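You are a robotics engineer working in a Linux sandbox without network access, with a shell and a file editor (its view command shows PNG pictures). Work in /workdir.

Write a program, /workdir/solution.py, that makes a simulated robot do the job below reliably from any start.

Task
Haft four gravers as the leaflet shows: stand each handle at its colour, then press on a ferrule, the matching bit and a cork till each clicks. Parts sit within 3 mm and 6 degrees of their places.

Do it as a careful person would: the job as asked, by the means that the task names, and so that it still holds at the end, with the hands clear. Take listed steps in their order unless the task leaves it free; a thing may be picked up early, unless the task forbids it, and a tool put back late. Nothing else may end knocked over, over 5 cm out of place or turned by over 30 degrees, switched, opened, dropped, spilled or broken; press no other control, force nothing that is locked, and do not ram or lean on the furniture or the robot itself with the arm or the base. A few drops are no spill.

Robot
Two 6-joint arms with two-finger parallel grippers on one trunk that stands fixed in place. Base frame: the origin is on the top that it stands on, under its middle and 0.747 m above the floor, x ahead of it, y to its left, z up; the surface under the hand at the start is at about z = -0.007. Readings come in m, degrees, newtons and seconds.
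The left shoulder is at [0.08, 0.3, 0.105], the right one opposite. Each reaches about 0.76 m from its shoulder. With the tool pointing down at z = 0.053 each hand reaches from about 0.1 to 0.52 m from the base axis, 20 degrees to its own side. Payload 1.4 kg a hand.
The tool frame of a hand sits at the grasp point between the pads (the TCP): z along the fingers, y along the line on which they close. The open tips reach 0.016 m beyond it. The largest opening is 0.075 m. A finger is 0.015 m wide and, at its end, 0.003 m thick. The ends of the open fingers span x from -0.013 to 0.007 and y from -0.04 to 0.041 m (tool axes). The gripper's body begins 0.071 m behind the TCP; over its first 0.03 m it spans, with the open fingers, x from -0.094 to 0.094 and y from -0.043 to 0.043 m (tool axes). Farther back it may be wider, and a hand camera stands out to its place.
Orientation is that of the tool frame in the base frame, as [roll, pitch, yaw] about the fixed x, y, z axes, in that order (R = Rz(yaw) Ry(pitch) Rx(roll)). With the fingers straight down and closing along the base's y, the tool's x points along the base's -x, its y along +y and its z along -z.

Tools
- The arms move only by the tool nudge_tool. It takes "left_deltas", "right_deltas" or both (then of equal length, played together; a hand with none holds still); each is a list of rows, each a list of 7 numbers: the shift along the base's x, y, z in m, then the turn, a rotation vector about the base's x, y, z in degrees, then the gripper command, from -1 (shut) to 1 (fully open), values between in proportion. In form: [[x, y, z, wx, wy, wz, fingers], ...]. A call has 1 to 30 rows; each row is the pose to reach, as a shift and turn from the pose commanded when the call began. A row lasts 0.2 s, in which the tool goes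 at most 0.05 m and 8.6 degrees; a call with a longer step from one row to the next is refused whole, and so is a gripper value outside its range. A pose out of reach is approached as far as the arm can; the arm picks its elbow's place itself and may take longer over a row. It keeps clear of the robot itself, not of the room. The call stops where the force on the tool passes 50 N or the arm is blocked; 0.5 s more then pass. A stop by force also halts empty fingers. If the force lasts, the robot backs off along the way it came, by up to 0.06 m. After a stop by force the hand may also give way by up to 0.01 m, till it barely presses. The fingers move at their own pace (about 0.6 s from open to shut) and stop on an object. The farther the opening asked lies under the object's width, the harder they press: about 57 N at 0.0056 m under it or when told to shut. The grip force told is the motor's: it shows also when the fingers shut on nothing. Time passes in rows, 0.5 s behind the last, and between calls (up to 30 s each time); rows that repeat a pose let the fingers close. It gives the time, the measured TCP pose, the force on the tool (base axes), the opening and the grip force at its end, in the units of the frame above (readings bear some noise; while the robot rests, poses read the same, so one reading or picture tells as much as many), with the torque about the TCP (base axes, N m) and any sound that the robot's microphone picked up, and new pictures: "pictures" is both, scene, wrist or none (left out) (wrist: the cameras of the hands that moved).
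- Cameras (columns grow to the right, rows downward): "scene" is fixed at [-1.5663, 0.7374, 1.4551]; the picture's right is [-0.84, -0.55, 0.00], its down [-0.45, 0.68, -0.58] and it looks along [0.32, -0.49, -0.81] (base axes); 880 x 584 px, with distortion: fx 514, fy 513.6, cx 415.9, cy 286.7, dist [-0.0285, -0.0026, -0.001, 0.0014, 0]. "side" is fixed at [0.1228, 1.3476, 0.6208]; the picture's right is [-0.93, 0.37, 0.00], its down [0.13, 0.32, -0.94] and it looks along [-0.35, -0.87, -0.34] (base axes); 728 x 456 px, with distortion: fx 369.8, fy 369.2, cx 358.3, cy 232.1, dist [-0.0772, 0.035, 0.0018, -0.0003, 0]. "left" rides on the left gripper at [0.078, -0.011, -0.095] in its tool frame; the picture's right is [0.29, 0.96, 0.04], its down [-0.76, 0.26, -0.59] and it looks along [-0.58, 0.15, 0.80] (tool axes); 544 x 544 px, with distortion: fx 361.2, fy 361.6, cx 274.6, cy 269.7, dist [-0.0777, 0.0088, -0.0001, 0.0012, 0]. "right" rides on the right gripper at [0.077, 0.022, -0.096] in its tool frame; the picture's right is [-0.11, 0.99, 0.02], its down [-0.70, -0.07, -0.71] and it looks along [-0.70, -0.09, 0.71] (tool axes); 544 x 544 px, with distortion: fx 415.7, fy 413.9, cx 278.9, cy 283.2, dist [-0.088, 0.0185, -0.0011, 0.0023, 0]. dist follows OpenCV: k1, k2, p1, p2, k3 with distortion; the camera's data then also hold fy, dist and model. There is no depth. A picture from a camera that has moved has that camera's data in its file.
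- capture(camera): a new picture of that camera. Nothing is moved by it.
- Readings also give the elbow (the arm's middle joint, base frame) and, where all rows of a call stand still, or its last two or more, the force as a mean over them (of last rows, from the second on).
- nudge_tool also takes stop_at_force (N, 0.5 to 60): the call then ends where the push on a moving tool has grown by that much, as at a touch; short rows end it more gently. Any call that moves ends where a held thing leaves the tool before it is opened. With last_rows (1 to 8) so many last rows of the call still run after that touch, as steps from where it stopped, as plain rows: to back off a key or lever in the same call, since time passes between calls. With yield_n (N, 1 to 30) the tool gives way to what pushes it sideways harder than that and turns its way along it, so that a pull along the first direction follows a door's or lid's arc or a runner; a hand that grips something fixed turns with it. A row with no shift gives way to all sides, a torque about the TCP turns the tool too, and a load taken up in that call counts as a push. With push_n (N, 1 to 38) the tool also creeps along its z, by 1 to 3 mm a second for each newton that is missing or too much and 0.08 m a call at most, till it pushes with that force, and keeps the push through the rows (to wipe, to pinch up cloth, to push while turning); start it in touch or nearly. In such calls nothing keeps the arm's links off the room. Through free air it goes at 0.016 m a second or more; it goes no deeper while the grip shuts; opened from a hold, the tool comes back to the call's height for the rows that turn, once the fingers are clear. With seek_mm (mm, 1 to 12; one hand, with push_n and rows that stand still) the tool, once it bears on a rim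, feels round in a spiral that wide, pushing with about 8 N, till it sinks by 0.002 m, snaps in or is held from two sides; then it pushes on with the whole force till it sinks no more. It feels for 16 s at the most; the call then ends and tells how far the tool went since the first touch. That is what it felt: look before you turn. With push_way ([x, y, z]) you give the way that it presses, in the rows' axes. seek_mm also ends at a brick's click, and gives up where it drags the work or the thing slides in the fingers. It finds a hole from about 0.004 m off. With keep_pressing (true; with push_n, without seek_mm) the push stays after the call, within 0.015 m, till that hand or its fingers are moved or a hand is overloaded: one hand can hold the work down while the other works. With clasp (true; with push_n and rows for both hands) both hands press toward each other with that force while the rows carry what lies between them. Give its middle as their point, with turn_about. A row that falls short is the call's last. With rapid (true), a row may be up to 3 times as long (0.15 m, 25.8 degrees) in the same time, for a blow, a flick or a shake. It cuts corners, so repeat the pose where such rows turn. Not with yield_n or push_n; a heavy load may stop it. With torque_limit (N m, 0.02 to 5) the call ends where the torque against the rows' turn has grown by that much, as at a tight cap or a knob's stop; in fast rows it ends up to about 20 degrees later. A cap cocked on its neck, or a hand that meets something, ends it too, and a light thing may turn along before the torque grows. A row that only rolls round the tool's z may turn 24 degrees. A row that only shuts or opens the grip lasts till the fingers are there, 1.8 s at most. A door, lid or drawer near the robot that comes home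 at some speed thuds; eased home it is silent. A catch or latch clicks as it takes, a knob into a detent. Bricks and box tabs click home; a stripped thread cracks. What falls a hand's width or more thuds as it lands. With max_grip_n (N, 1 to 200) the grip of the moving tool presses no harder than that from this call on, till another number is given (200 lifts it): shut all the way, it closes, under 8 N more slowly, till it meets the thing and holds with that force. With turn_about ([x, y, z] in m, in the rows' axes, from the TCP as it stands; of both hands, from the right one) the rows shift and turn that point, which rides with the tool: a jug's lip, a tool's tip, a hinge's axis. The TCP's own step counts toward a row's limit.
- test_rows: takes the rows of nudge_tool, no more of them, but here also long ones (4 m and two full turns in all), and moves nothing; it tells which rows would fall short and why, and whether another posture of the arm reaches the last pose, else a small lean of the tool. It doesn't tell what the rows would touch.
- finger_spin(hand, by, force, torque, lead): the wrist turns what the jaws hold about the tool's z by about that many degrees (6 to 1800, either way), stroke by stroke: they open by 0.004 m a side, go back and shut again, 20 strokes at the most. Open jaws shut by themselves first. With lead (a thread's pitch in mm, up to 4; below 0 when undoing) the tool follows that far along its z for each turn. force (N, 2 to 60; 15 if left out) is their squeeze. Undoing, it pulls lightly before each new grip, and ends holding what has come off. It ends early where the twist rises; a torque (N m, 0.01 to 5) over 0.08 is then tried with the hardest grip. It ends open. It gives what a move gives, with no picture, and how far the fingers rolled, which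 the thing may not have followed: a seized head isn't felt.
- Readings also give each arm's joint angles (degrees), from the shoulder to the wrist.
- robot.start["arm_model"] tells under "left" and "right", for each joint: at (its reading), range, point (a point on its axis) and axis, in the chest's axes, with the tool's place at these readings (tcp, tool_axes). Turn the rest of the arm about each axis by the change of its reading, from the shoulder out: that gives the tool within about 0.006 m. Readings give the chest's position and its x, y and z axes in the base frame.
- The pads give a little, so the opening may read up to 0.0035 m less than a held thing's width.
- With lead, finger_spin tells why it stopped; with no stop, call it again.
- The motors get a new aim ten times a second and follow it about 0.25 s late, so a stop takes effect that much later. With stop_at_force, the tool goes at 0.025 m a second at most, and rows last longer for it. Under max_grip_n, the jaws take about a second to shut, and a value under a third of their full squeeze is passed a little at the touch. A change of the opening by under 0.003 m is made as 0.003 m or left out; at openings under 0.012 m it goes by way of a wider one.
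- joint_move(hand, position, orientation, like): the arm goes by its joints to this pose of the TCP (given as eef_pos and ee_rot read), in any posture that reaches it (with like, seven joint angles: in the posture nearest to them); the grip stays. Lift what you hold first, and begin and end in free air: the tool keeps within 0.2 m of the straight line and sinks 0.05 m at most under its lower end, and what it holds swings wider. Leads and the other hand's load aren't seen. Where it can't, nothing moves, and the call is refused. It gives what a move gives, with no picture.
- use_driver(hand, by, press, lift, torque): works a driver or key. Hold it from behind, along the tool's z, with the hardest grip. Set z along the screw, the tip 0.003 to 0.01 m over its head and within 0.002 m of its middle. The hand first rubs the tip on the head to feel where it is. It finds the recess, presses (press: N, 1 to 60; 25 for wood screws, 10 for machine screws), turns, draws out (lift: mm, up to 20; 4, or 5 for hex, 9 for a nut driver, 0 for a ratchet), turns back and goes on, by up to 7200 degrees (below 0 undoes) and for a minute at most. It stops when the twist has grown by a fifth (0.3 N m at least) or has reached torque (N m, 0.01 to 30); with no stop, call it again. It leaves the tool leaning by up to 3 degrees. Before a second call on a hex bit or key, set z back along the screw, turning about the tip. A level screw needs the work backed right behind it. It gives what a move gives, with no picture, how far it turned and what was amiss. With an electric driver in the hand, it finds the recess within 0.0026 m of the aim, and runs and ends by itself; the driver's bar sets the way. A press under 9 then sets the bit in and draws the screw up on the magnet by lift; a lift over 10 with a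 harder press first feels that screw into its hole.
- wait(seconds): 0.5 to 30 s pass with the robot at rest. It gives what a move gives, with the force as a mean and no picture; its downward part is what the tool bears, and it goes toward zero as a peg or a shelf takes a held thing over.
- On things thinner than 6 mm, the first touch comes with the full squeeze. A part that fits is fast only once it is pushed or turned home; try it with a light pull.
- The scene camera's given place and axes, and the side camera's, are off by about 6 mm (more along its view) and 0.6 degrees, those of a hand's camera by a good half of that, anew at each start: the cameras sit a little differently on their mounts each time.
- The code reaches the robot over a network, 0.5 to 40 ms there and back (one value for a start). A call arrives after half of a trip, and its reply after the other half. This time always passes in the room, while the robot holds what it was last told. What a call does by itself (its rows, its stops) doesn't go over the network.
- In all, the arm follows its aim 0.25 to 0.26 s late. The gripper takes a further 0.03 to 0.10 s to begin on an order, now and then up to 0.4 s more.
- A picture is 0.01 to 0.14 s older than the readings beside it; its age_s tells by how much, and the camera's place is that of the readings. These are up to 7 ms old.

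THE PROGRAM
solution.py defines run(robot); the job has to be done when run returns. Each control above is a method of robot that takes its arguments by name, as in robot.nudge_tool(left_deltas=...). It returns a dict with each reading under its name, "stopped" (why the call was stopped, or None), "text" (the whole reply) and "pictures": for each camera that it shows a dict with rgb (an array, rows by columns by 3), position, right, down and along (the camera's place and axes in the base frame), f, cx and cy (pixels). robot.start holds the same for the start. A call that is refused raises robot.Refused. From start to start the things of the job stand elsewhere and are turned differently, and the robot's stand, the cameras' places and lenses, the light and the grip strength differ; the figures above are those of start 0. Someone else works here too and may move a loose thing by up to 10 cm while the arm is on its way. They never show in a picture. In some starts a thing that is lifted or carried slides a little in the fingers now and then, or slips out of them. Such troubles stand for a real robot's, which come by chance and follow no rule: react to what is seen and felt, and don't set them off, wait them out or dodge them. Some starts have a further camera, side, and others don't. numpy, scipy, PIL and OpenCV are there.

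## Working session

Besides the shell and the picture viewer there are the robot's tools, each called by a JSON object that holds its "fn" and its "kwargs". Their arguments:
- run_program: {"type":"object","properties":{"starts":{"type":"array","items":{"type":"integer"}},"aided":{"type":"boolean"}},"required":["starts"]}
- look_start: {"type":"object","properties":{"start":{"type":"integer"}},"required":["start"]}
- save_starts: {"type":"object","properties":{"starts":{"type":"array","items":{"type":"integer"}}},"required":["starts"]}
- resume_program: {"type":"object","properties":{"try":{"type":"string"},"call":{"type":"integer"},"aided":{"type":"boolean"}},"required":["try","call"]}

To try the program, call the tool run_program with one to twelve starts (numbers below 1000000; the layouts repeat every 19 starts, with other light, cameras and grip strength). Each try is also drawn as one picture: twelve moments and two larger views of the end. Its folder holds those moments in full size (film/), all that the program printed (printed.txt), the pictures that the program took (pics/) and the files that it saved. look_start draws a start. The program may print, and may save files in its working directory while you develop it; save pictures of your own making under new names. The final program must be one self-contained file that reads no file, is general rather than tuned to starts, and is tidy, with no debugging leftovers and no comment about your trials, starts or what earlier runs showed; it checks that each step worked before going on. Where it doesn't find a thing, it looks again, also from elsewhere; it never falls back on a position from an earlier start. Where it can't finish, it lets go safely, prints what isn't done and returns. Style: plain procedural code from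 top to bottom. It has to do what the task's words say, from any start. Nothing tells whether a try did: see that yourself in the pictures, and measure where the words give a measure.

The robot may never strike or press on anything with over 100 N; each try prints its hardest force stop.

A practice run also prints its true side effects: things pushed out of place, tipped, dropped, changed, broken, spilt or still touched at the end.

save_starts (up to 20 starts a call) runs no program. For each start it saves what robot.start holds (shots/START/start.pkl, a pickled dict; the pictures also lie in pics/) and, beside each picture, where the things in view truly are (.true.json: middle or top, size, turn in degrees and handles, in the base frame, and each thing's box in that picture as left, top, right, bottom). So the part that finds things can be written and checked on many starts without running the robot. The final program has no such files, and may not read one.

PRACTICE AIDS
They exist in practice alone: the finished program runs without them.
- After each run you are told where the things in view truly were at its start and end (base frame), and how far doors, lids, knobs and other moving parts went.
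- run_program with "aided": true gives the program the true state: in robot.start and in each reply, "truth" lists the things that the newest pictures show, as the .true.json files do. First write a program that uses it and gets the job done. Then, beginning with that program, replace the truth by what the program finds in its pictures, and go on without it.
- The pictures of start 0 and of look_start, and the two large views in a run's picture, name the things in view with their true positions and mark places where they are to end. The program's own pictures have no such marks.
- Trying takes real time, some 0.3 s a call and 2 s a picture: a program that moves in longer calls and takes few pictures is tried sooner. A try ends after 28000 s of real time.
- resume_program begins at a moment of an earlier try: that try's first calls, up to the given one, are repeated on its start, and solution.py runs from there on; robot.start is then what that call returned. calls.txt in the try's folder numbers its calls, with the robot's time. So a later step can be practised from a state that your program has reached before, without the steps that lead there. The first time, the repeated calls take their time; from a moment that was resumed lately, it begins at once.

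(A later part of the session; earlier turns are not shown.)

```bash
cd /workdir && ls && wc -l src/*.py && cat src/p1_geom.py
```

```text
bak
base.py
cal0.pkl
cal1.pkl
cal10.pkl
cal13.pkl
cal4.pkl
d0.pkl
dev.py
e1.py
e2.py
e3.py
e4.py
e5.py
found0.pkl
found1.pkl
found10.pkl
found13.pkl
found4.pkl
g1.py
g2.py
g3.py
g4.py
g5.py
g6.py
g7.py
kin.py
lay.py
layouts.txt
lib.py
m2.py
mont.py
o1.txt
o2.txt
pics
r8.sh
runs
shots
solution.py
src
start0
t1.py
t10.py
t11.py
t12.py
t13.py
t2.py
t3.py
t4.py
t5.py
t6.py
t7.py
t8.py
t9.py
tb.py
v
vis0.py
  333 src/p1_geom.py
  264 src/p2_vision.py
   99 src/p3_model.py
  238 src/p4_find.py
  148 src/p5_motion.py
  291 src/p6_plan.py
 1373 total
"""Haft four gravers: handles into the holder, then ferrules, bits and corks onto them.

Every picture of a hand camera is located against the edges of the parts board. These
fixes train a model of each arm's error, and the parts are measured by fitting their
turned profiles to the pictures. Lengths are in metres and angles in radians, but the
shape tables are in millimetres; the parts' common size factor is measured at the start.
"""
import cv2
import numpy as np
from scipy.optimize import linear_sum_assignment
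from scipy.sparse.csgraph import dijkstra
from scipy.spatial.transform import Rotation

MM = 0.001
DEG = np.pi / 180
UP = np.array([0.0, 0.0, 1.0])
SIDE = {"left": 1, "right": -1}
OTHER = {"left": "right", "right": "left"}
COLOURS = ("red", "blue", "green", "yellow")

# The arm: joints are base, shoulder, elbow, wrist pitch, wrist yaw and roll.
ARM_FOOT = np.array([0.06, 0.3, 0.105])
SHOULDER_OUT, UPPER_ARM, FOREARM, FOREARM_RISE, WRIST_LINK = 0.02, 0.264, 0.245, 0.06, 0.074
WRIST_TO_TCP = np.array([0.044, 0.0, 0.1663])
JOINT_LOW = np.array([-100, -80, 4, -86, 4, -116]) * DEG
JOINT_HIGH = np.array([110, 110, 173, 87.5, 176, 116]) * DEG
JOINT_LAG = np.array([0.17, 0.68, 0.55, 0.62, 0.48, 0.3]) * DEG
JOINT_STEP = np.array([0.08, 0.12, 0.18, 0.06, 0.06, 0.2]) * DEG
JOINT_STIFFNESS = np.array([80, 80, 80, 10, 10, 10])
ARM_MASSES = np.array([0.95, 0.45, 0.75, 0.6])
ERROR_SPREAD = np.array([[2, 2, 2, 7, 12, 4], [4, 4, 4, 20, 20, 20], [15, 15, 15, 35, 35, 35],
                         [4, 4, 4, 10, 10, 10], [0.1, 2, 2, 3, 3, 3], [3, 1, 1, 1, 2, 2]]) / 1000
JOINT_LEVER = np.array([0.4, 0.4, 0.35, 0.27, 0.2, 0.12])
PARKED = np.array([-20, -12, 106, 76, 90, 0]) * DEG
FULL_OPENING, SPARE_OPENINGS = 0.075, (12 * MM, 6 * MM)
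TRAVEL_ROOM, HEADROOM = 25 * MM, 0.58
REGRIP_COST = 4

# A finger, by tool z: its thickness and the x of its slanted edge. Its straight edge is at FINGER_FRONT.
FINGER_Z = np.array([-57, -50, -39, -11, 16]) * MM
FINGER_THICK = np.array([32, 28, 19.5, 7.6, 2.6]) * MM
FINGER_BACK = np.array([-98, -98, -57, -29.5, -5]) * MM
FINGER_FRONT = 7 * MM
FINGER_TIP = np.array([1, 0, 16]) * MM
# Points of the pads at which a part's axis may cross them.
PAD_POINTS = np.array([[0.5, 0, 11], [0.5, 0, 12.8], [4, 0, 13.3], [-2, 0, 13.3]]) * MM
# Its outline as the hand's camera sees it: x, distance outward from the pad, z.
FINGER_OUTLINE = np.array([[6.7, 19.7, -40], [6.8, 7.6, -11.2], [7, 2.6, 15.95], [6.05, 0.05, 16.15],
                           [-5.9, -0.3, 14.8], [-50, 2.15, -34.4]])

# The board's frame has its origin on the felt's middle, x away from the robot and y to its left.
BOARD_HALF, FELT_HALF, BOARD_THICK, RIM_DROP = (111.0, 241.5), (105.4, 235.9), 11.7, 0.64
HOLDER_X, HOLDER_HALF_Y, HOLDER_TOP = (-29.3, 28.8), 108.2, 25.05
SOCKET_X, SOCKET_PITCH, SOCKET_RADIUS = 4.7, 53.2, 15.35
HOLDER_GREY = np.array([130.0, 133.0, 138.0])
TAB_X, TAB_HALF_Y = -15.45, 14.6
RACK_HALF_X, RACK_Y, RACK_TOP = 96.7, (-206.9, -179.85), 20.25
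LEAFLET_HALF, LEAFLET_LENGTH, LEAFLET_SLOPE, LEAFLET_LIFT = 0.2104, 0.297, 60 * DEG, 0.0055

# Turned parts, foot at z = 0. "wall" is the outer profile (z, r), "rims" the circles that show as
# edges, "band" the coloured stretch, "bore" the hole's mouth (z, r) and "hull" the cylinders round
# the part (z, z, r). Its foot meets the graver at "mouth" over the felt and is home at "seat";
# "press" is the most force it gets, and "grips" are the heights at which it may be held.
SHAPES = {
    "handle": dict(wall=[(0, 14.2), (1, 14.8), (18, 14.8), (31.5, 14.8), (36, 14.3), (41, 12.9), (46, 10.8),
                         (50, 9.3), (53, 9.4), (56, 10.1), (56.1, 7.1), (66.8, 7.1), (67.5, 6.6)],
                   rims=[(0.7, 14.7), (56, 10.1), (56.1, 7.1), (67.1, 7.0)], band=(18, 31.5), bore=(66.5, 3.2),
                   hull=[(0, 40, 14.8), (40, 56.1, 11), (56.1, 67.5, 7.1)], mouth=HOLDER_TOP, seat=8.1, press=0,
                   grips=(27, 16, 63.5)),
    "ferrule": dict(wall=[(0, 9.3), (11, 9.3)], rims=[(0, 9.3), (11, 9.3), (11, 7.8)], band=None, bore=None,
                    hull=[(0, 11, 9.3)], mouth=75.6, seat=64.2, press=42, grips=(5.5, 7.5, 9)),
    "bit": dict(wall=[(0, 2.7), (18, 2.7), (18.1, 5.7), (25.5, 5.7), (38.5, 5.7), (41, 5.7), (51, 4.4), (74.7, 4.2),
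                      (74.8, 2.5), (85, 2.5), (92.8, 0.4)],
                rims=[(0, 2.6), (18.1, 5.7), (74.7, 4.2), (92.8, 0.4)], band=(25.5, 38.5), bore=None,
                hull=[(0, 18, 2.7), (18, 47, 5.7), (47, 92.8, 4.3)], mouth=75.6, seat=57.6, press=36,
                grips=(58, 67, 30)),
    "cork": dict(wall=[(0, 8.15), (23.2, 8.15)], rims=[(0, 8.1), (23.2, 8.1)], band=None, bore=None,
                 hull=[(0, 23.2, 8.15)], mouth=150.4, seat=132.3, press=28, grips=(12, 17, 7)),
}
# How the logarithms of red, green and blue change on leaving each colour.
LEAVING = {"red": (-2, 1.5, 0.5), "blue": (2, 0, -2), "green": (1.5, -3, 1.5), "yellow": (-1, -1.5, 2.5),
           None: (0, 0, 0)}
# Hues as log(red / green) and log(blue / green), and how far each may stray.
HUES = {"red": (1.0, -0.05, 0.25, 0.25), "blue": (-0.4, 0.57, 0.25, 0.25), "green": (-0.72, -0.82, 0.2, 0.25),
        "yellow": (0.2, -1.4, 0.18, 0.42), "ferrule": (-0.05, -0.8, 0.2, 0.24), "cork": (0.2, -0.3, 0.12, 0.15),
        "felt": (-0.45, -0.18, 0.22, 0.25), "grey": (0, 0.03, 0.09, 0.11)}
SURE_SHARE, LEAST_SHARE = 0.7, 0.56
CELL = 2.5 * MM
TABLE = np.stack(np.meshgrid(np.arange(0.02, 0.64, CELL), np.arange(-0.52, 0.52, CELL), [0.0], indexing="ij"), -1)[:, :, 0]

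job = {}


# ---------------------------------------------------------------- geometry

def unit(v):
    return v / (np.linalg.norm(v, axis=-1, keepdims=True) + 1e-12)


def turn(rotvec):
    return Rotation.from_rotvec(rotvec).as_matrix()


def frame(position, axes=np.eye(3)):
    position = np.asarray(position, float)
    pose = np.zeros(np.broadcast_shapes(position.shape[:-1], axes.shape[:-2]) + (4, 4))
    pose[..., :3, :3], pose[..., :3, 3], pose[..., 3, 3] = axes, position, 1
    return pose


def carry(pose, points):
    """Points (or one point) of the frame `pose` (or of a stack of frames) in the outer frame."""
    points = np.asarray(points, float)
    if points.ndim == 1:
        return pose[..., :3, :3] @ points + pose[..., :3, 3]
    return points @ np.swapaxes(pose[..., :3, :3], -1, -2) + pose[..., None, :3, 3]


def shifted(pose, shift):
    return frame(pose[..., :3, 3] + shift, pose[..., :3, :3])


def nudged(pose, twist):
    """The pose shifted by twist[:3] and turned about its own origin by twist[3:]."""
    return frame(pose[..., :3, 3] + twist[..., :3], turn(twist[..., 3:]) @ pose[..., :3, :3])


def twist_between(start, end):
    return np.r_[end[:3, 3] - start[:3, 3], Rotation.from_matrix(end[:3, :3] @ start[:3, :3].T).as_rotvec()]


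def spread(shift, angle):
    """Covariance of a twist from the deviations of its shift and its turn."""
    return np.diag(np.r_[np.ones(3) * shift, np.ones(3) * angle] ** 2)


def level_spread(shift, angle):
    return spread([shift, shift, 1e-5], [1e-4, 1e-4, angle])


def turned_spread(covariance, axes):
    both = np.kron(np.eye(2), axes)
    return both @ covariance @ both.T


def axes_along(axis):
    """Some frame whose z is `axis`."""
    z = unit(np.asarray(axis, float))
    y = unit(np.cross(z, [1, 0, 0]) if abs(z[2]) > 0.7 else np.cross(UP, z))
    return np.c_[np.cross(y, z), y, z]


def tool_axes(heading, tilt):
    """Fingers closing level and leaning by `tilt` from straight down toward `heading`; the camera trails."""
    heading, tilt = np.broadcast_arrays(heading, tilt)
    angles = np.stack([np.zeros(heading.shape), -tilt, heading], -1)
    return Rotation.from_euler("xyz", angles).as_matrix() * [-1, 1, -1]


def combinations(*values):
    return [grid.ravel() for grid in np.meshgrid(*values, indexing="ij")]


# ---------------------------------------------------------------- the arm's kinematics

def arm_chain(hand, joints):
    """The tool's pose, and a point and the direction of each joint's axis."""
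    side = SIDE[hand]
    base, shoulder, elbow, pitch, yaw, roll = np.moveaxis(np.asarray(joints)[..., None], -2, 0)
    out = np.cos(base) * [1, 0, 0] - np.sin(base) * [0, side, 0]
    across = np.cross(UP, out)
    fore = shoulder + elbow - np.pi / 2
    link = np.cos(fore + pitch) * out - np.sin(fore + pitch) * UP
    hinge = np.sin(fore + pitch) * out + np.cos(fore + pitch) * UP
    foot = ARM_FOOT * [1, side, 1] + 0 * out
    p1 = foot + SHOULDER_OUT * out
    p2 = p1 + UPPER_ARM * (np.sin(shoulder) * out + np.cos(shoulder) * UP)
    p3 = (p2 + FOREARM * (np.cos(fore) * out - np.sin(fore) * UP)
          + FOREARM_RISE * (np.sin(fore) * out + np.cos(fore) * UP))
    wrist = p3 + WRIST_LINK * link
    z = np.sin(yaw) * link - side * np.cos(yaw) * across
    x = -np.cos(roll) * hinge + side * np.sin(roll) * np.cross(z, hinge)
    axes = np.stack([x, np.cross(z, x), z], -1)
    points = np.stack([foot, p1, p2, p3, wrist, wrist], -2)
    directions = np.stack([-side * UP + 0 * out, across, across, across, side * hinge, -side * z], -2)
    return frame(wrist + axes @ WRIST_TO_TCP, axes), points, directions


def solve_joints(hand, pose):
    """Joint angles at which the arm reads `pose`; the elbow's is negative where it is too far."""
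    side = SIDE[hand]
    x, z = pose[..., :3, 0], pose[..., :3, 2]
    wrist = pose[..., :3, 3] - pose[..., :3, :3] @ WRIST_TO_TCP - ARM_FOOT * [1, side, 1]
    out = unit(wrist * [1, 1, 0])
    across = np.cross(UP, out)
    dip = np.arctan2(-z[..., 2], (z * out).sum(-1))
    yaw = np.arccos(np.clip(-side * (z * across).sum(-1), -1, 1))
    hinge = np.sin(dip)[..., None] * out + np.cos(dip)[..., None] * UP
    roll = np.arctan2(side * (x * np.cross(z, hinge)).sum(-1), -(x * hinge).sum(-1))
    reach = (wrist * out).sum(-1) - SHOULDER_OUT - WRIST_LINK * np.cos(dip)
    height = wrist[..., 2] + WRIST_LINK * np.sin(dip)
    fore = np.hypot(FOREARM, FOREARM_RISE)
    cosine = (reach ** 2 + height ** 2 - UPPER_ARM ** 2 - fore ** 2) / (2 * UPPER_ARM * fore)
    bend = np.arccos(np.clip(cosine, -1, 1))
    shoulder = np.arctan2(reach, height) - np.arctan2(fore * np.sin(bend), UPPER_ARM + fore * np.cos(bend))
    elbow = np.where(cosine < 0.93, bend + np.arctan2(FOREARM_RISE, FOREARM), -1.0)
    base = -side * np.arctan2(out[..., 1], out[..., 0])
    return np.stack([base, shoulder, elbow, dip - shoulder - elbow + np.pi / 2, yaw, roll], -1)


def joint_room(joints):
    return np.minimum(joints - JOINT_LOW, JOINT_HIGH - joints).min(-1)


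def jacobian(hand, joints, point):
    """How `point`, riding with the tool, shifts and turns with each joint."""
    _, points, directions = arm_chain(hand, joints)
    return np.swapaxes(np.concatenate([np.cross(directions, point[..., None, :] - points), directions], -1), -1, -2)


# ---------------------------------------------------------------- the things on the table
# A solid is a box (pose, half sizes) widened in its x and y by a radius, so a cylinder is one too.

def length_of(kind):
    return SHAPES[kind]["wall"][-1][0] * job["mm"]


def radius_of(kind):
    return max(r for _, r in SHAPES[kind]["wall"]) * job["mm"]


def point_on(kind, pose, height):
    """The point of a part's axis `height` mm over its foot. A part's frame lies in its middle."""
    return pose[..., :3, 3] + pose[..., :3, 2] * (height * job["mm"] - length_of(kind) / 2)


def socket_y(index):
    return SOCKET_PITCH * (1.5 - index)


def seat_pose(kind, index):
    foot = carry(job["holder"], np.array([SOCKET_X, socket_y(index), SHAPES[kind]["seat"]]) * job["mm"])
    return frame(foot + length_of(kind) / 2 * UP)


def table_height():
    return job["board"][2, 3] - BOARD_THICK * job["mm"]


def box_solid(pose, spans, scale=1.0):
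    low, high = np.array(spans).T * scale
    return pose @ frame((low + high) / 2), (high - low) / 2 - [MM, MM, 0], MM


def fixed_solids():
    both, mm = np.array([-1, 1]), job["mm"]
    solids = [box_solid(np.eye(4), [2 * both, 2 * both, (-1, table_height())]),
              box_solid(job["board"], [both * BOARD_HALF[0], both * BOARD_HALF[1], (-50, 0)], mm),
              box_solid(job["board"], [both * RACK_HALF_X, RACK_Y, (-50, RACK_TOP)], mm),
              box_solid(job["holder"], [HOLDER_X, both * HOLDER_HALF_Y, (-50, HOLDER_TOP)], mm),
              box_solid(job["leaflet"], [(-0.01, LEAFLET_LENGTH), both * LEAFLET_HALF, (-0.17, 0.002)]),
              (np.eye(4), 0.8 * UP, 0.05)]
    for side in both:
        foot = frame(ARM_FOOT * [1, side, 0])
        solids += [(foot, 0.14 * UP, 0.05), box_solid(foot, [0.04 * both, 0.1 * both, 0.012 * both])]
    return solids


def part_solids(kind, pose):
    return [(frame(point_on(kind, pose, (low + high) / 2), pose[:3, :3]), (high - low) / 2 * job["mm"] * UP, radius * job["mm"])
            for low, high, radius in SHAPES[kind]["hull"]]


def other_solids(*left_out):
    """The parts whose place is known, but for those left out."""
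    return [solid for part in job["parts"] if part["pose"] is not None and not any(part is other for other in left_out)
            for solid in part_solids(part["kind"], part["pose"])]


def distances(solids, points, limit):
    """From each point to the nearest solid, up to `limit`; negative inside."""
    flat = points.reshape(-1, 3)
    nearest = np.full(len(flat), float(limit))
    low, high = flat.min(0, initial=9) - limit, flat.max(0, initial=-9) + limit
    y, z = flat.T[1:].copy()
    for pose, half, radius in solids:
        middle, extent = pose[:3, 3], np.abs(pose[:3, :3]) @ (half + [radius, radius, 0])
        if (middle + extent > low).all() and (middle - extent < high).all():
            near = np.flatnonzero((z < middle[2] + extent[2] + limit) & (np.abs(y - middle[1]) < extent[1] + limit))
            beyond = np.abs((flat[near] - middle) @ pose[:3, :3]) - half
            side = np.hypot(*np.maximum(beyond[:, :2], 0).T) - radius
            away = np.hypot(np.maximum(side, 0), np.maximum(beyond[:, 2], 0)) + np.minimum(np.maximum(side, beyond[:, 2]), 0)
            nearest[near] = np.minimum(nearest[near], away)
    return nearest.reshape(points.shape[:-1])


def hidden_by(solids, eyes, points, margin=0.0, farthest=0.99):
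    """Which lines of sight meet a solid before the `farthest` share of the way to their point."""
    rays = (points - eyes).reshape(-1, 3)
    starts, ways = np.broadcast_to(eyes, (points - eyes).shape).reshape(-1, 3), unit(rays)
    hidden = np.zeros(len(rays), bool)
    for pose, half, radius in solids:
        size, apart = half + [radius, radius, 0] + margin, starts - pose[:3, 3]
        near = np.flatnonzero(np.einsum("ij,ij->i", apart, apart) - np.einsum("ij,ij->i", apart, ways) ** 2 < size @ size)
        if len(near):
            start, ray = apart[near] @ pose[:3, :3], rays[near] @ pose[:3, :3] + 1e-12
            enter = ((-np.sign(ray) * size - start) / ray).max(1, initial=0)
            leave = ((np.sign(ray) * size - start) / ray).min(1, initial=farthest)
            closest = np.clip(-(start * ray)[:, :2].sum(1) / (ray[:, :2] ** 2).sum(1), enter, leave)
            off_axis = np.linalg.norm((start + closest[:, None] * ray)[:, :2], axis=1)
            hidden[near] |= (enter < leave) & (off_axis < size[0] + half[1])
    return hidden.reshape((points - eyes).shape[:-1])


def ground_height(points, solids):
    """The top of the highest of these level boxes at each point."""
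    return np.max([np.where((np.abs((points - pose[:3, 3]) @ pose[:3, :2]) < half[:2] + radius).all(-1), pose[2, 3] + half[2], -1)
                   for pose, half, radius in solids], 0)


def wall_points(kind):
    heights, radii = np.array(SHAPES[kind]["wall"], float).T
    rings = [circle_edges(z * UP, np.interp(z, heights, radii), 12)[:, :3] for z in np.linspace(0, heights[-1], 9)]
    return np.vstack(rings) * job["mm"] - length_of(kind) / 2 * UP


def can_rest(part, pose):
    """Whether the part would be borne on both sides of its middle, and sink into nothing."""
    points = carry(pose, wall_points(part["kind"]))
    gaps = distances(fixed_solids() + other_solids(part), points, 5 * MM)
    along = (points[gaps < 3 * MM] - pose[:3, 3]) @ unit(pose[:3, 2] * [1, 1, 0])
    in_a_hole = SHAPES[part["kind"]]["band"] and pose[2, 2] > 0.9
    return in_a_hole or (gaps.min() > -3 * MM and along.min(initial=1) < 2 * MM and along.max(initial=-1) > -2 * MM)
```

```bash
cd /workdir && cat src/p2_vision.py src/p3_model.py
```

```text
# ---------------------------------------------------------------- pictures

def read_tool(reply, hand):
    return frame(reply[hand + "_eef_pos"], Rotation.from_euler("xyz", reply[hand + "_ee_rot"], degrees=True).as_matrix())


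def make_view(reply, hand):
    picture = reply["pictures"][hand]
    return dict(hand=hand, image=np.asarray(picture["rgb"], np.float32), width=reply[hand + "_width"],
                focal=np.array([picture["f"], picture.get("fy", picture["f"])]),
                centre=np.array([picture["cx"], picture["cy"]]), dist=np.array(picture.get("dist", np.zeros(5))))


def project(view, points):
    local = (points - view["camera"][:3, 3]) @ view["camera"][:3, :3]
    depth = np.maximum(local[..., 2], 1e-4)
    x, y = np.clip(local[..., 0] / depth, -1.3, 1.3), np.clip(local[..., 1] / depth, -1.3, 1.3)
    r2 = x * x + y * y
    k1, k2, p1, p2 = view["dist"][:4]
    radial = 1 + k1 * np.minimum(r2, 1.6) + k2 * np.minimum(r2, 1.6) ** 2
    bent = np.stack([x * radial + 2 * p1 * x * y + p2 * (r2 + 2 * x * x),
                     y * radial + p1 * (r2 + 2 * y * y) + 2 * p2 * x * y], -1)
    return bent * view["focal"] + view["centre"]


def sample(image, pixels):
    flat = np.asarray(pixels, np.float32).reshape(-1, 2)
    padded = np.zeros((len(flat) // 512 + 1, 512, 2), np.float32)
    padded.reshape(-1, 2)[:len(flat)] = flat
    values = cv2.remap(image, padded, None, cv2.INTER_LINEAR, borderMode=cv2.BORDER_REPLICATE)
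    return values.reshape((-1,) + image.shape[2:])[:len(flat)].reshape(pixels.shape[:-1] + image.shape[2:])


def in_picture(view, pixels, border=3):
    return ((pixels > border) & (pixels < np.array(view["image"].shape[1::-1]) - 1 - border)).all(-1)


def behind_fingers(view, points, margin=0.7 * MM):
    """Which points the gripper hides from its own camera."""
    mount = job[view["hand"]]["mount"]
    eye = mount[:3, 3]
    ray = (points - view["camera"][:3, 3]) @ view["camera"][:3, :3] @ mount[:3, :3].T + 1e-9
    half = view["width"] / 2
    hidden = np.zeros(points.shape[:-1], bool)
    for axis, plane in ((0, FINGER_FRONT), (1, half), (1, -half)):
        share = (plane - eye[axis]) / ray[..., axis]
        x, y, z = np.moveaxis(eye + share[..., None] * ray, -1, 0)
        outward = np.abs(y) - half
        blade = ((z < FINGER_Z[-1] + margin) & (x < FINGER_FRONT + margin)
                 & (x > np.interp(z, FINGER_Z, FINGER_BACK) - margin)
                 & (outward > -margin) & (outward < np.interp(z, FINGER_Z, FINGER_THICK) + margin))
        hidden |= (share > 0) & (share < 1) & (blade | ((z < FINGER_Z[0]) & (x < FINGER_FRONT + margin)))
    return hidden


def in_sight(view, points):
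    return in_picture(view, project(view, points)) & ~behind_fingers(view, points)


# ---------------------------------------------------------------- edge models
# An edge model has a row for each point: place, direction along the edge, direction across it,
# and the weights of the colour step across it (all zero for a step of any kind).

def edge_rows(place, along, across, step=(0, 0, 0)):
    return np.hstack(np.broadcast_arrays(place, along, across, step)).astype(float)


def carry_edges(pose, edges):
    axes = pose[:3, :3].T
    return np.c_[carry(pose, edges[:, :3]), edges[:, 3:6] @ axes, edges[:, 6:9] @ axes, edges[:, 9:]]


def line_edges(start, end, across, step, spacing):
    start, end = np.array(start, float), np.array(end, float)
    count = max(1, round(np.linalg.norm(end - start) / spacing))
    return edge_rows(start + (np.arange(count)[:, None] + 0.5) / count * (end - start), unit(end - start), across, step)


def rectangle_edges(xs, ys, z, step, spacing):
    corners = np.array([(xs[0], ys[0], z), (xs[1], ys[0], z), (xs[1], ys[1], z), (xs[0], ys[1], z)])
    return [line_edges(a, b, unit(np.cross(b - a, UP)), step, spacing)
            for a, b in zip(corners, np.roll(corners, -1, 0))]


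def circle_edges(centre, radius, count, step=(0, 0, 0), across=None):
    angle = (np.arange(count) + 0.4) * 2 * np.pi / count
    radial = np.c_[np.cos(angle), np.sin(angle), 0 * angle]
    return edge_rows(centre + radius * radial, np.cross(UP, radial), radial if across is None else across, step)


def scaled_edges(pose, rows):
    edges = np.vstack(rows)
    edges[:, :3] *= job["mm"]
    return carry_edges(pose, edges)


def board_edges():
    both = np.array([-1, 1])
    rows = rectangle_edges(both * FELT_HALF[0], both * FELT_HALF[1], 0, (3, -3, 0), 5)
    rows += rectangle_edges(both * BOARD_HALF[0], both * BOARD_HALF[1], -RIM_DROP, (-2, -2, -1), 11)
    rows += rectangle_edges(both * RACK_HALF_X, RACK_Y, RACK_TOP, (-2, 0, 0), 8)
    return scaled_edges(job["board"], rows)


def holder_edges(pose):
    both = np.array([-1, 1])
    rows = rectangle_edges(HOLDER_X, both * HOLDER_HALF_Y, HOLDER_TOP, (-2, 0, -1), 5)
    for index, colour in enumerate(job["sockets"]):
        y = socket_y(index)
        rows += rectangle_edges((HOLDER_X[0], TAB_X), y + both * TAB_HALF_Y, HOLDER_TOP, LEAVING[colour], 4.5)[:3]
        if not job["stacks"][index]:
            rows.append(circle_edges([SOCKET_X, y, HOLDER_TOP], SOCKET_RADIUS, 24, (1.2, 1.2, 1.2)))
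    return scaled_edges(pose, rows)


def leaflet_edges(pose):
    return carry_edges(pose, np.vstack(rectangle_edges((0, LEAFLET_LENGTH), (-LEAFLET_HALF, LEAFLET_HALF), 0, (0, -1, -2), 8 * MM)))


def finger_edges(width):
    rows = []
    for side in (1, -1):
        outline = (FINGER_OUTLINE * MM + [0, width / 2, 0]) * [1, side, 1]
        acrosses = [(0, side, 0), (0, side, 0), (0, 0, 1), (0, -side, 0), (0, -side, 0)]
        for start, end, across in zip(outline, outline[1:], acrosses):
            spacing = min(1.5 * MM, np.linalg.norm(end - start) / 6)
            rows.append(line_edges(start, end, across, (1.5, 1, 0.3), spacing))
    return np.vstack(rows)


def part_edges(part, pose, eye):
    """The outline and the circles of a turned part that can be seen from `eye`."""
    shape = SHAPES[part["kind"]]
    heights, radii = np.array(shape["wall"], float).T
    foot = frame(point_on(part["kind"], pose, 0), pose[:3, :3])
    eye = carry(np.linalg.inv(foot), eye) / job["mm"]
    rows = [circle_edges(z * UP, r, int(10 + 2.6 * r)) for z, r in shape["rims"]]
    if shape["bore"]:
        rows.append(circle_edges(shape["bore"][0] * UP, shape["bore"][1], 20, (1, 1, 1)))
    if shape["band"]:
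        for z, way in zip(shape["band"], (-UP, UP)):
            r = np.interp(z, heights, radii)
            rows.append(circle_edges(z * UP, r, int(16 + 2.6 * r), LEAVING[part["colour"]], way))
    z = np.arange(0.9, heights[-1] - 0.5, 1.5)
    r = np.interp(z, heights, radii)
    slope = (np.interp(z + 0.4, heights, radii) - np.interp(z - 0.4, heights, radii)) / 0.8
    cosine = (r + slope * (eye[2] - z)) / (np.hypot(eye[0], eye[1]) + 1e-9)
    z, r, slope, cosine = (a[(np.abs(cosine) < 1) & (np.abs(slope) < 1), None] for a in (z, r, slope, cosine))
    for side in (1, -1):
        angle = np.arctan2(eye[1], eye[0]) + side * np.arccos(cosine)
        radial = np.c_[np.cos(angle), np.sin(angle), 0 * angle]
        rows.append(edge_rows(r * radial + z * UP, unit(slope * radial + UP), radial))
    edges = np.vstack(rows)
    way = edges[:, None, :3] + unit(eye - edges[:, None, :3]) * np.geomspace(0.6, 80, 22)[:, None]
    off_axis = np.hypot(way[..., 0], way[..., 1])
    solid = (way[..., 2] > 0.1) & (way[..., 2] < heights[-1] - 0.5) & (off_axis < np.interp(way[..., 2], heights, radii) - 0.2)
    if part["kind"] == "handle":
        solid &= way[..., 2] < shape["bore"][0] - 0.1
    return scaled_edges(foot, [edges[~solid.any(1)]])


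# ---------------------------------------------------------------- fitting edge models to pictures

def edge_pixels(view, edges):
    """Where the edge points lie in the picture, and the unit normals across them."""
    pixels = project(view, edges[:, :3])
    along = unit(project(view, edges[:, :3] + 1e-4 * edges[:, 3:6]) - pixels)
    normals = along[:, ::-1] * [-1, 1]
    across = project(view, edges[:, :3] + 1e-4 * edges[:, 6:9]) - pixels
    return pixels, normals * np.where((normals * across).sum(1) < 0, -1, 1)[:, None]


def edge_hits(view, pixels, normals, steps, reach):
    """Offsets and strengths of the best colour steps found along each normal."""
    offsets = np.arange(-reach - 3, reach + 4)
    line = pixels[:, None] + offsets[:, None] * normals[:, None]
    sideways = normals[:, None, ::-1] * [-1, 1]
    profile = np.mean([sample(view["image"], line + k * sideways) for k in (-1.2, 0, 1.2)], 0)
    slope = np.linalg.norm(profile[:, 3:-1] - profile[:, 1:-3], axis=2)
    change = np.log(profile[:, 5:-1] + 12) - np.log(profile[:, 1:-5] + 12)
    strength = np.where(steps.any(1)[:, None], (change * steps[:, None]).sum(2), 2.2 * np.linalg.norm(change, axis=2))
    before, here, after = slope[:, :-2], slope[:, 1:-1], slope[:, 2:]
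    strength *= (here >= before) & (here > after) & (here > 5) & (strength > 0.3) & in_picture(view, line[:, 3:-3], 2)
    offsets = offsets[3:-3] + 0.5 * (before - after) / np.minimum(before - 2 * here + after, -1e-6)
    best = np.argsort(-strength, axis=1)[:, :2 + min(4, reach // 4)]
    strength, offsets = np.take_along_axis(strength, best, 1), np.take_along_axis(offsets, best, 1)
    return np.where(strength > 0, offsets, 999), np.minimum(strength, 1)


def settle_twists(twists, slopes, offsets, strength, prior, so_far, sigmas):
    """Robust least squares from several first guesses; gives the best twist, its information and misfits."""
    for sigma in sigmas:
        weight = strength / (1 + ((offsets - (twists @ slopes.T)[..., None]) / sigma) ** 2) ** 2
        chosen = offsets[np.arange(len(offsets)), weight.argmax(2)]
        weighted = slopes.T * weight.max(2)[:, None] / (2 * sigma) ** 2
        information = weighted @ slopes + prior
        twists = np.linalg.solve(information, weighted @ chosen[..., None] - (prior @ so_far)[:, None])[..., 0]
    misfit = chosen - twists @ slopes.T
    total = twists + so_far
    best = np.argmax((weight.max(2) / (1 + (misfit / (2 * sigma)) ** 2)).sum(1) - 0.3 * (total @ prior * total).sum(1))
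    return twists[best], information[best], misfit[best]


def fit_edges(pose, covariance, sightings, sign=1):
    """Refine `pose` so that the (view, edge model) pairs of sightings(pose) lie on edges of the pictures.

    With sign -1 the pose is that of the camera. Gives the pose, its covariance, and how many
    edge points were found and how many were looked for.
    """
    prior = np.zeros((7, 7))
    prior[:6, :6], prior[6, 6] = np.linalg.inv(covariance), 0.25 ** -2
    total, fitted = np.zeros(7), pose
    for reach, sigmas in ((None, None), (6, (2.5, 1.8, 1.2, 0.8)), (3, (0.8, 0.6, 0.5))):
        looks = []
        for view, edges in sightings(fitted):
            edges = edges[in_picture(view, project(view, edges[:, :3]))]
            pixels, normals = edge_pixels(view, edges)
            shift = np.stack([((project(view, edges[:, :3] + 1e-5 * way) - pixels) * normals).sum(1) / 1e-5
                              for way in np.eye(3)], 1) * sign
            slopes = np.c_[shift, np.cross(edges[:, :3] - fitted[:3, 3], shift), np.ones(len(edges))]
            looks.append((view, pixels + total[6] * normals, normals, edges[:, 9:], slopes))
        slopes = np.vstack([look[4] for look in looks] + [np.zeros((0, 7))])
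        if len(slopes) < 12:
            return dict(pose=pose, covariance=covariance, found=0, sought=len(slopes), share=0.0)
        twists = np.zeros((1, 7))
        first = reach is None
        if first:
            twists = np.random.default_rng(0).normal(size=(1500, 7)) @ np.linalg.cholesky(np.linalg.inv(prior)).T
            twists[0] = 0
            reach = int(np.clip(2.5 * np.percentile((twists[:200] @ slopes.T).std(0), 85) + 2, 4, 60))
            sigmas = np.geomspace(max(1.2, reach / 7), max(0.8, reach / 30), 7)
        offsets, strength = map(np.vstack, zip(*(edge_hits(*look[:4], reach) for look in looks)))
        if first:
            grid = np.arange(-reach, reach + 1)
            table = (strength[..., None] / (1 + ((offsets[..., None] - grid) / sigmas[0]) ** 2)).max(1)
            cells = np.clip(np.rint(twists @ slopes.T).astype(int) + reach, 0, 2 * reach)
            votes = table[np.arange(len(table)), cells].sum(1)
            twists = twists[np.r_[0, np.argsort(-votes)[:14]]]
        twist, information, misfit = settle_twists(twists, slopes, offsets, strength, prior, total, sigmas)
        total += twist
        fitted = nudged(pose, total[:6])
    found = int((np.abs(misfit) < 1).sum())
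    return dict(pose=fitted, covariance=np.linalg.inv(information)[:6, :6], found=found, sought=len(misfit),
                share=found / len(misfit))


def visible_edges(view, edges, solids):
    edges = edges[in_sight(view, edges[:, :3])]
    return view, edges[~hidden_by(solids, view["camera"][:3, 3], edges[:, :3])]


def fit_part(part, pose, covariance, views):
    solids = fixed_solids()[1:] + other_solids(part)
    return fit_edges(pose, covariance, lambda at: [
        visible_edges(view, part_edges(part, at, view["camera"][:3, 3]), solids) for view in views])


def fit_mount(mount, views):
    """Where the camera truly sits in the tool frame, from the fingers' outline."""
    covariance = turned_spread(spread([4 * MM, 4 * MM, 8 * MM], 0.4 * DEG), mount[:3, :3])
    return fit_edges(mount, covariance,
                     lambda at: [(dict(view, camera=at), finger_edges(view["width"])) for view in views], -1)


# ---------------------------------------------------------------- where the hands truly are
# An arm's errors have a row each for the twist of its foot, the twist of its tool, and the joints'
# offsets, sag, play under gravity and play against the last motion. job["doubt"] is the covariance
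# of the twist of the thing that is adrift (first the board, later the holder), the size factor,
# the newest picture's own stray twist and both arms' errors.

def twist_frame(twist, pivot):
    axes = turn(twist[..., 3:])
    return frame(twist[..., :3] + pivot - axes @ pivot, axes)


def joint_errors(hand, joints, way, errors):
    pose, points, directions = arm_chain(hand, joints)
    places = np.concatenate([points[..., 2:5, :], carry(pose, [-0.03, 0, -0.1])[..., None, :]], -2)
    masses = np.triu(np.ones((6, 4)), -2) * ARM_MASSES
    levers = masses @ places - masses.sum(1)[:, None] * points
    torques = (np.cross(levers, -9.8 * UP) * directions).sum(-1)
    return errors[..., 2, :] + errors[..., 3, :] * torques + errors[..., 4, :] * np.tanh(torques / 0.05) + errors[..., 5, :] * way


def true_tool(hand, joints, way=0, errors=None):
    errors = job[hand]["errors"] if errors is None else errors
    pose = arm_chain(hand, joints + joint_errors(hand, joints, way, errors))[0]
    return twist_frame(errors[..., 0, :], ARM_FOOT * [1, SIDE[hand], 1]) @ pose @ twist_frame(errors[..., 1, :], -0.1 * UP)


def joints_for(hand, pose):
    """The joint readings at which the tool truly is at `pose`."""
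    errors = job[hand]["errors"]
    bare = (np.linalg.inv(twist_frame(errors[0], ARM_FOOT * [1, SIDE[hand], 1])) @ pose
            @ np.linalg.inv(twist_frame(errors[1], -0.1 * UP)))
    bent = solve_joints(hand, bare)
    return bent - joint_errors(hand, bent - errors[2], 0, errors)


def forget_errors():
    deviations = np.r_[0.02, 0.02, 0.007, 1e-5, 1e-5, 0.06, 0.025, np.zeros(6), np.ravel(ERROR_SPREAD), np.ravel(ERROR_SPREAD)]
    job["doubt"] = np.diag(deviations ** 2)


def doubt_anew(first, covariance):
    span = slice(first, first + len(covariance))
    job["doubt"][span], job["doubt"][:, span] = 0, 0
    job["doubt"][span, span] = covariance


def move_fixture(name, pose):
    for stack in job["stacks"]:
        for part in stack:
            part["pose"] = pose @ np.linalg.inv(job[name]) @ part["pose"]
    job[name] = pose


def expected_camera(view, name):
    """The camera's pose by the arm's readings, and how all that is in doubt moves it against the named thing."""
    hand = view["hand"]
    errors = job[hand]["errors"]
    trials = errors + 1e-5 * np.eye(errors.size + 1, errors.size, -1).reshape((-1,) + errors.shape)
    cameras = true_tool(hand, view["joints"], view["way"], trials) @ job[hand]["mount"]
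    turns = Rotation.from_matrix(cameras[1:, :3, :3] @ cameras[0, :3, :3].T).as_rotvec()
    by_arm = np.c_[cameras[1:, :3, 3] - cameras[0, :3, 3], turns].T / 1e-5
    lever = cameras[0, :3, 3] - job[name][:3, 3]
    by_thing = -np.eye(6, 7)
    by_thing[:3, 3:] = np.c_[np.cross(lever, np.eye(3)).T, -lever]
    slopes = np.c_[by_thing * (name == job["adrift"]), np.eye(6), by_arm * (hand == "left"), by_arm * (hand == "right")]
    return nudged(cameras[0], view["stray"]), slopes


def fix_on(view, name, edges, solids, least):
    """Set the view's camera by the edges of the board or the holder, and correct all that is in doubt by it."""
    view["camera"], slopes = expected_camera(view, name)
    edges = edges[~hidden_by(solids, view["camera"][:3, 3], edges[:, :3])]
    covariance = slopes @ job["doubt"] @ slopes.T
    fit = fit_edges(view["camera"], covariance, lambda at: [visible_edges(dict(view, camera=at), edges, [])], -1)
    if fit["found"] >= least and fit["share"] > LEAST_SHARE:
        gain = job["doubt"] @ slopes.T @ np.linalg.inv(covariance)
        change = gain @ twist_between(view["camera"], fit["pose"])
        doubt = job["doubt"] - gain @ (covariance - fit["covariance"]) @ gain.T
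        job["doubt"] = (doubt + doubt.T) / 2
        if job["adrift"]:
            move_fixture(job["adrift"], nudged(job[job["adrift"]], change[:6]))
            job["mm"] *= 1 + change[6]
        for hand, errors in zip(SIDE, change[13:].reshape(2, 6, 6)):
            job[hand]["errors"] += errors
        view["stray"] = view["stray"] + change[7:13]
        view["camera"], view["located"] = expected_camera(view, name)[0], True
    return fit


def locate(view, solids=(), least=30):
    """Tells whether the board shows well enough in the view to fix its camera."""
    view.update(stray=np.zeros(6), located=False)
    for shift, angle, needed in ((0.4 * MM, 0.1 * DEG, least), (3 * MM, 1.0 * DEG, max(least, 100))):
        doubt_anew(7, spread(shift, angle))
        if fix_on(view, "board", board_edges(), solids, needed)["sought"] < 100 or view["located"]:
            break
    return view["located"]
```

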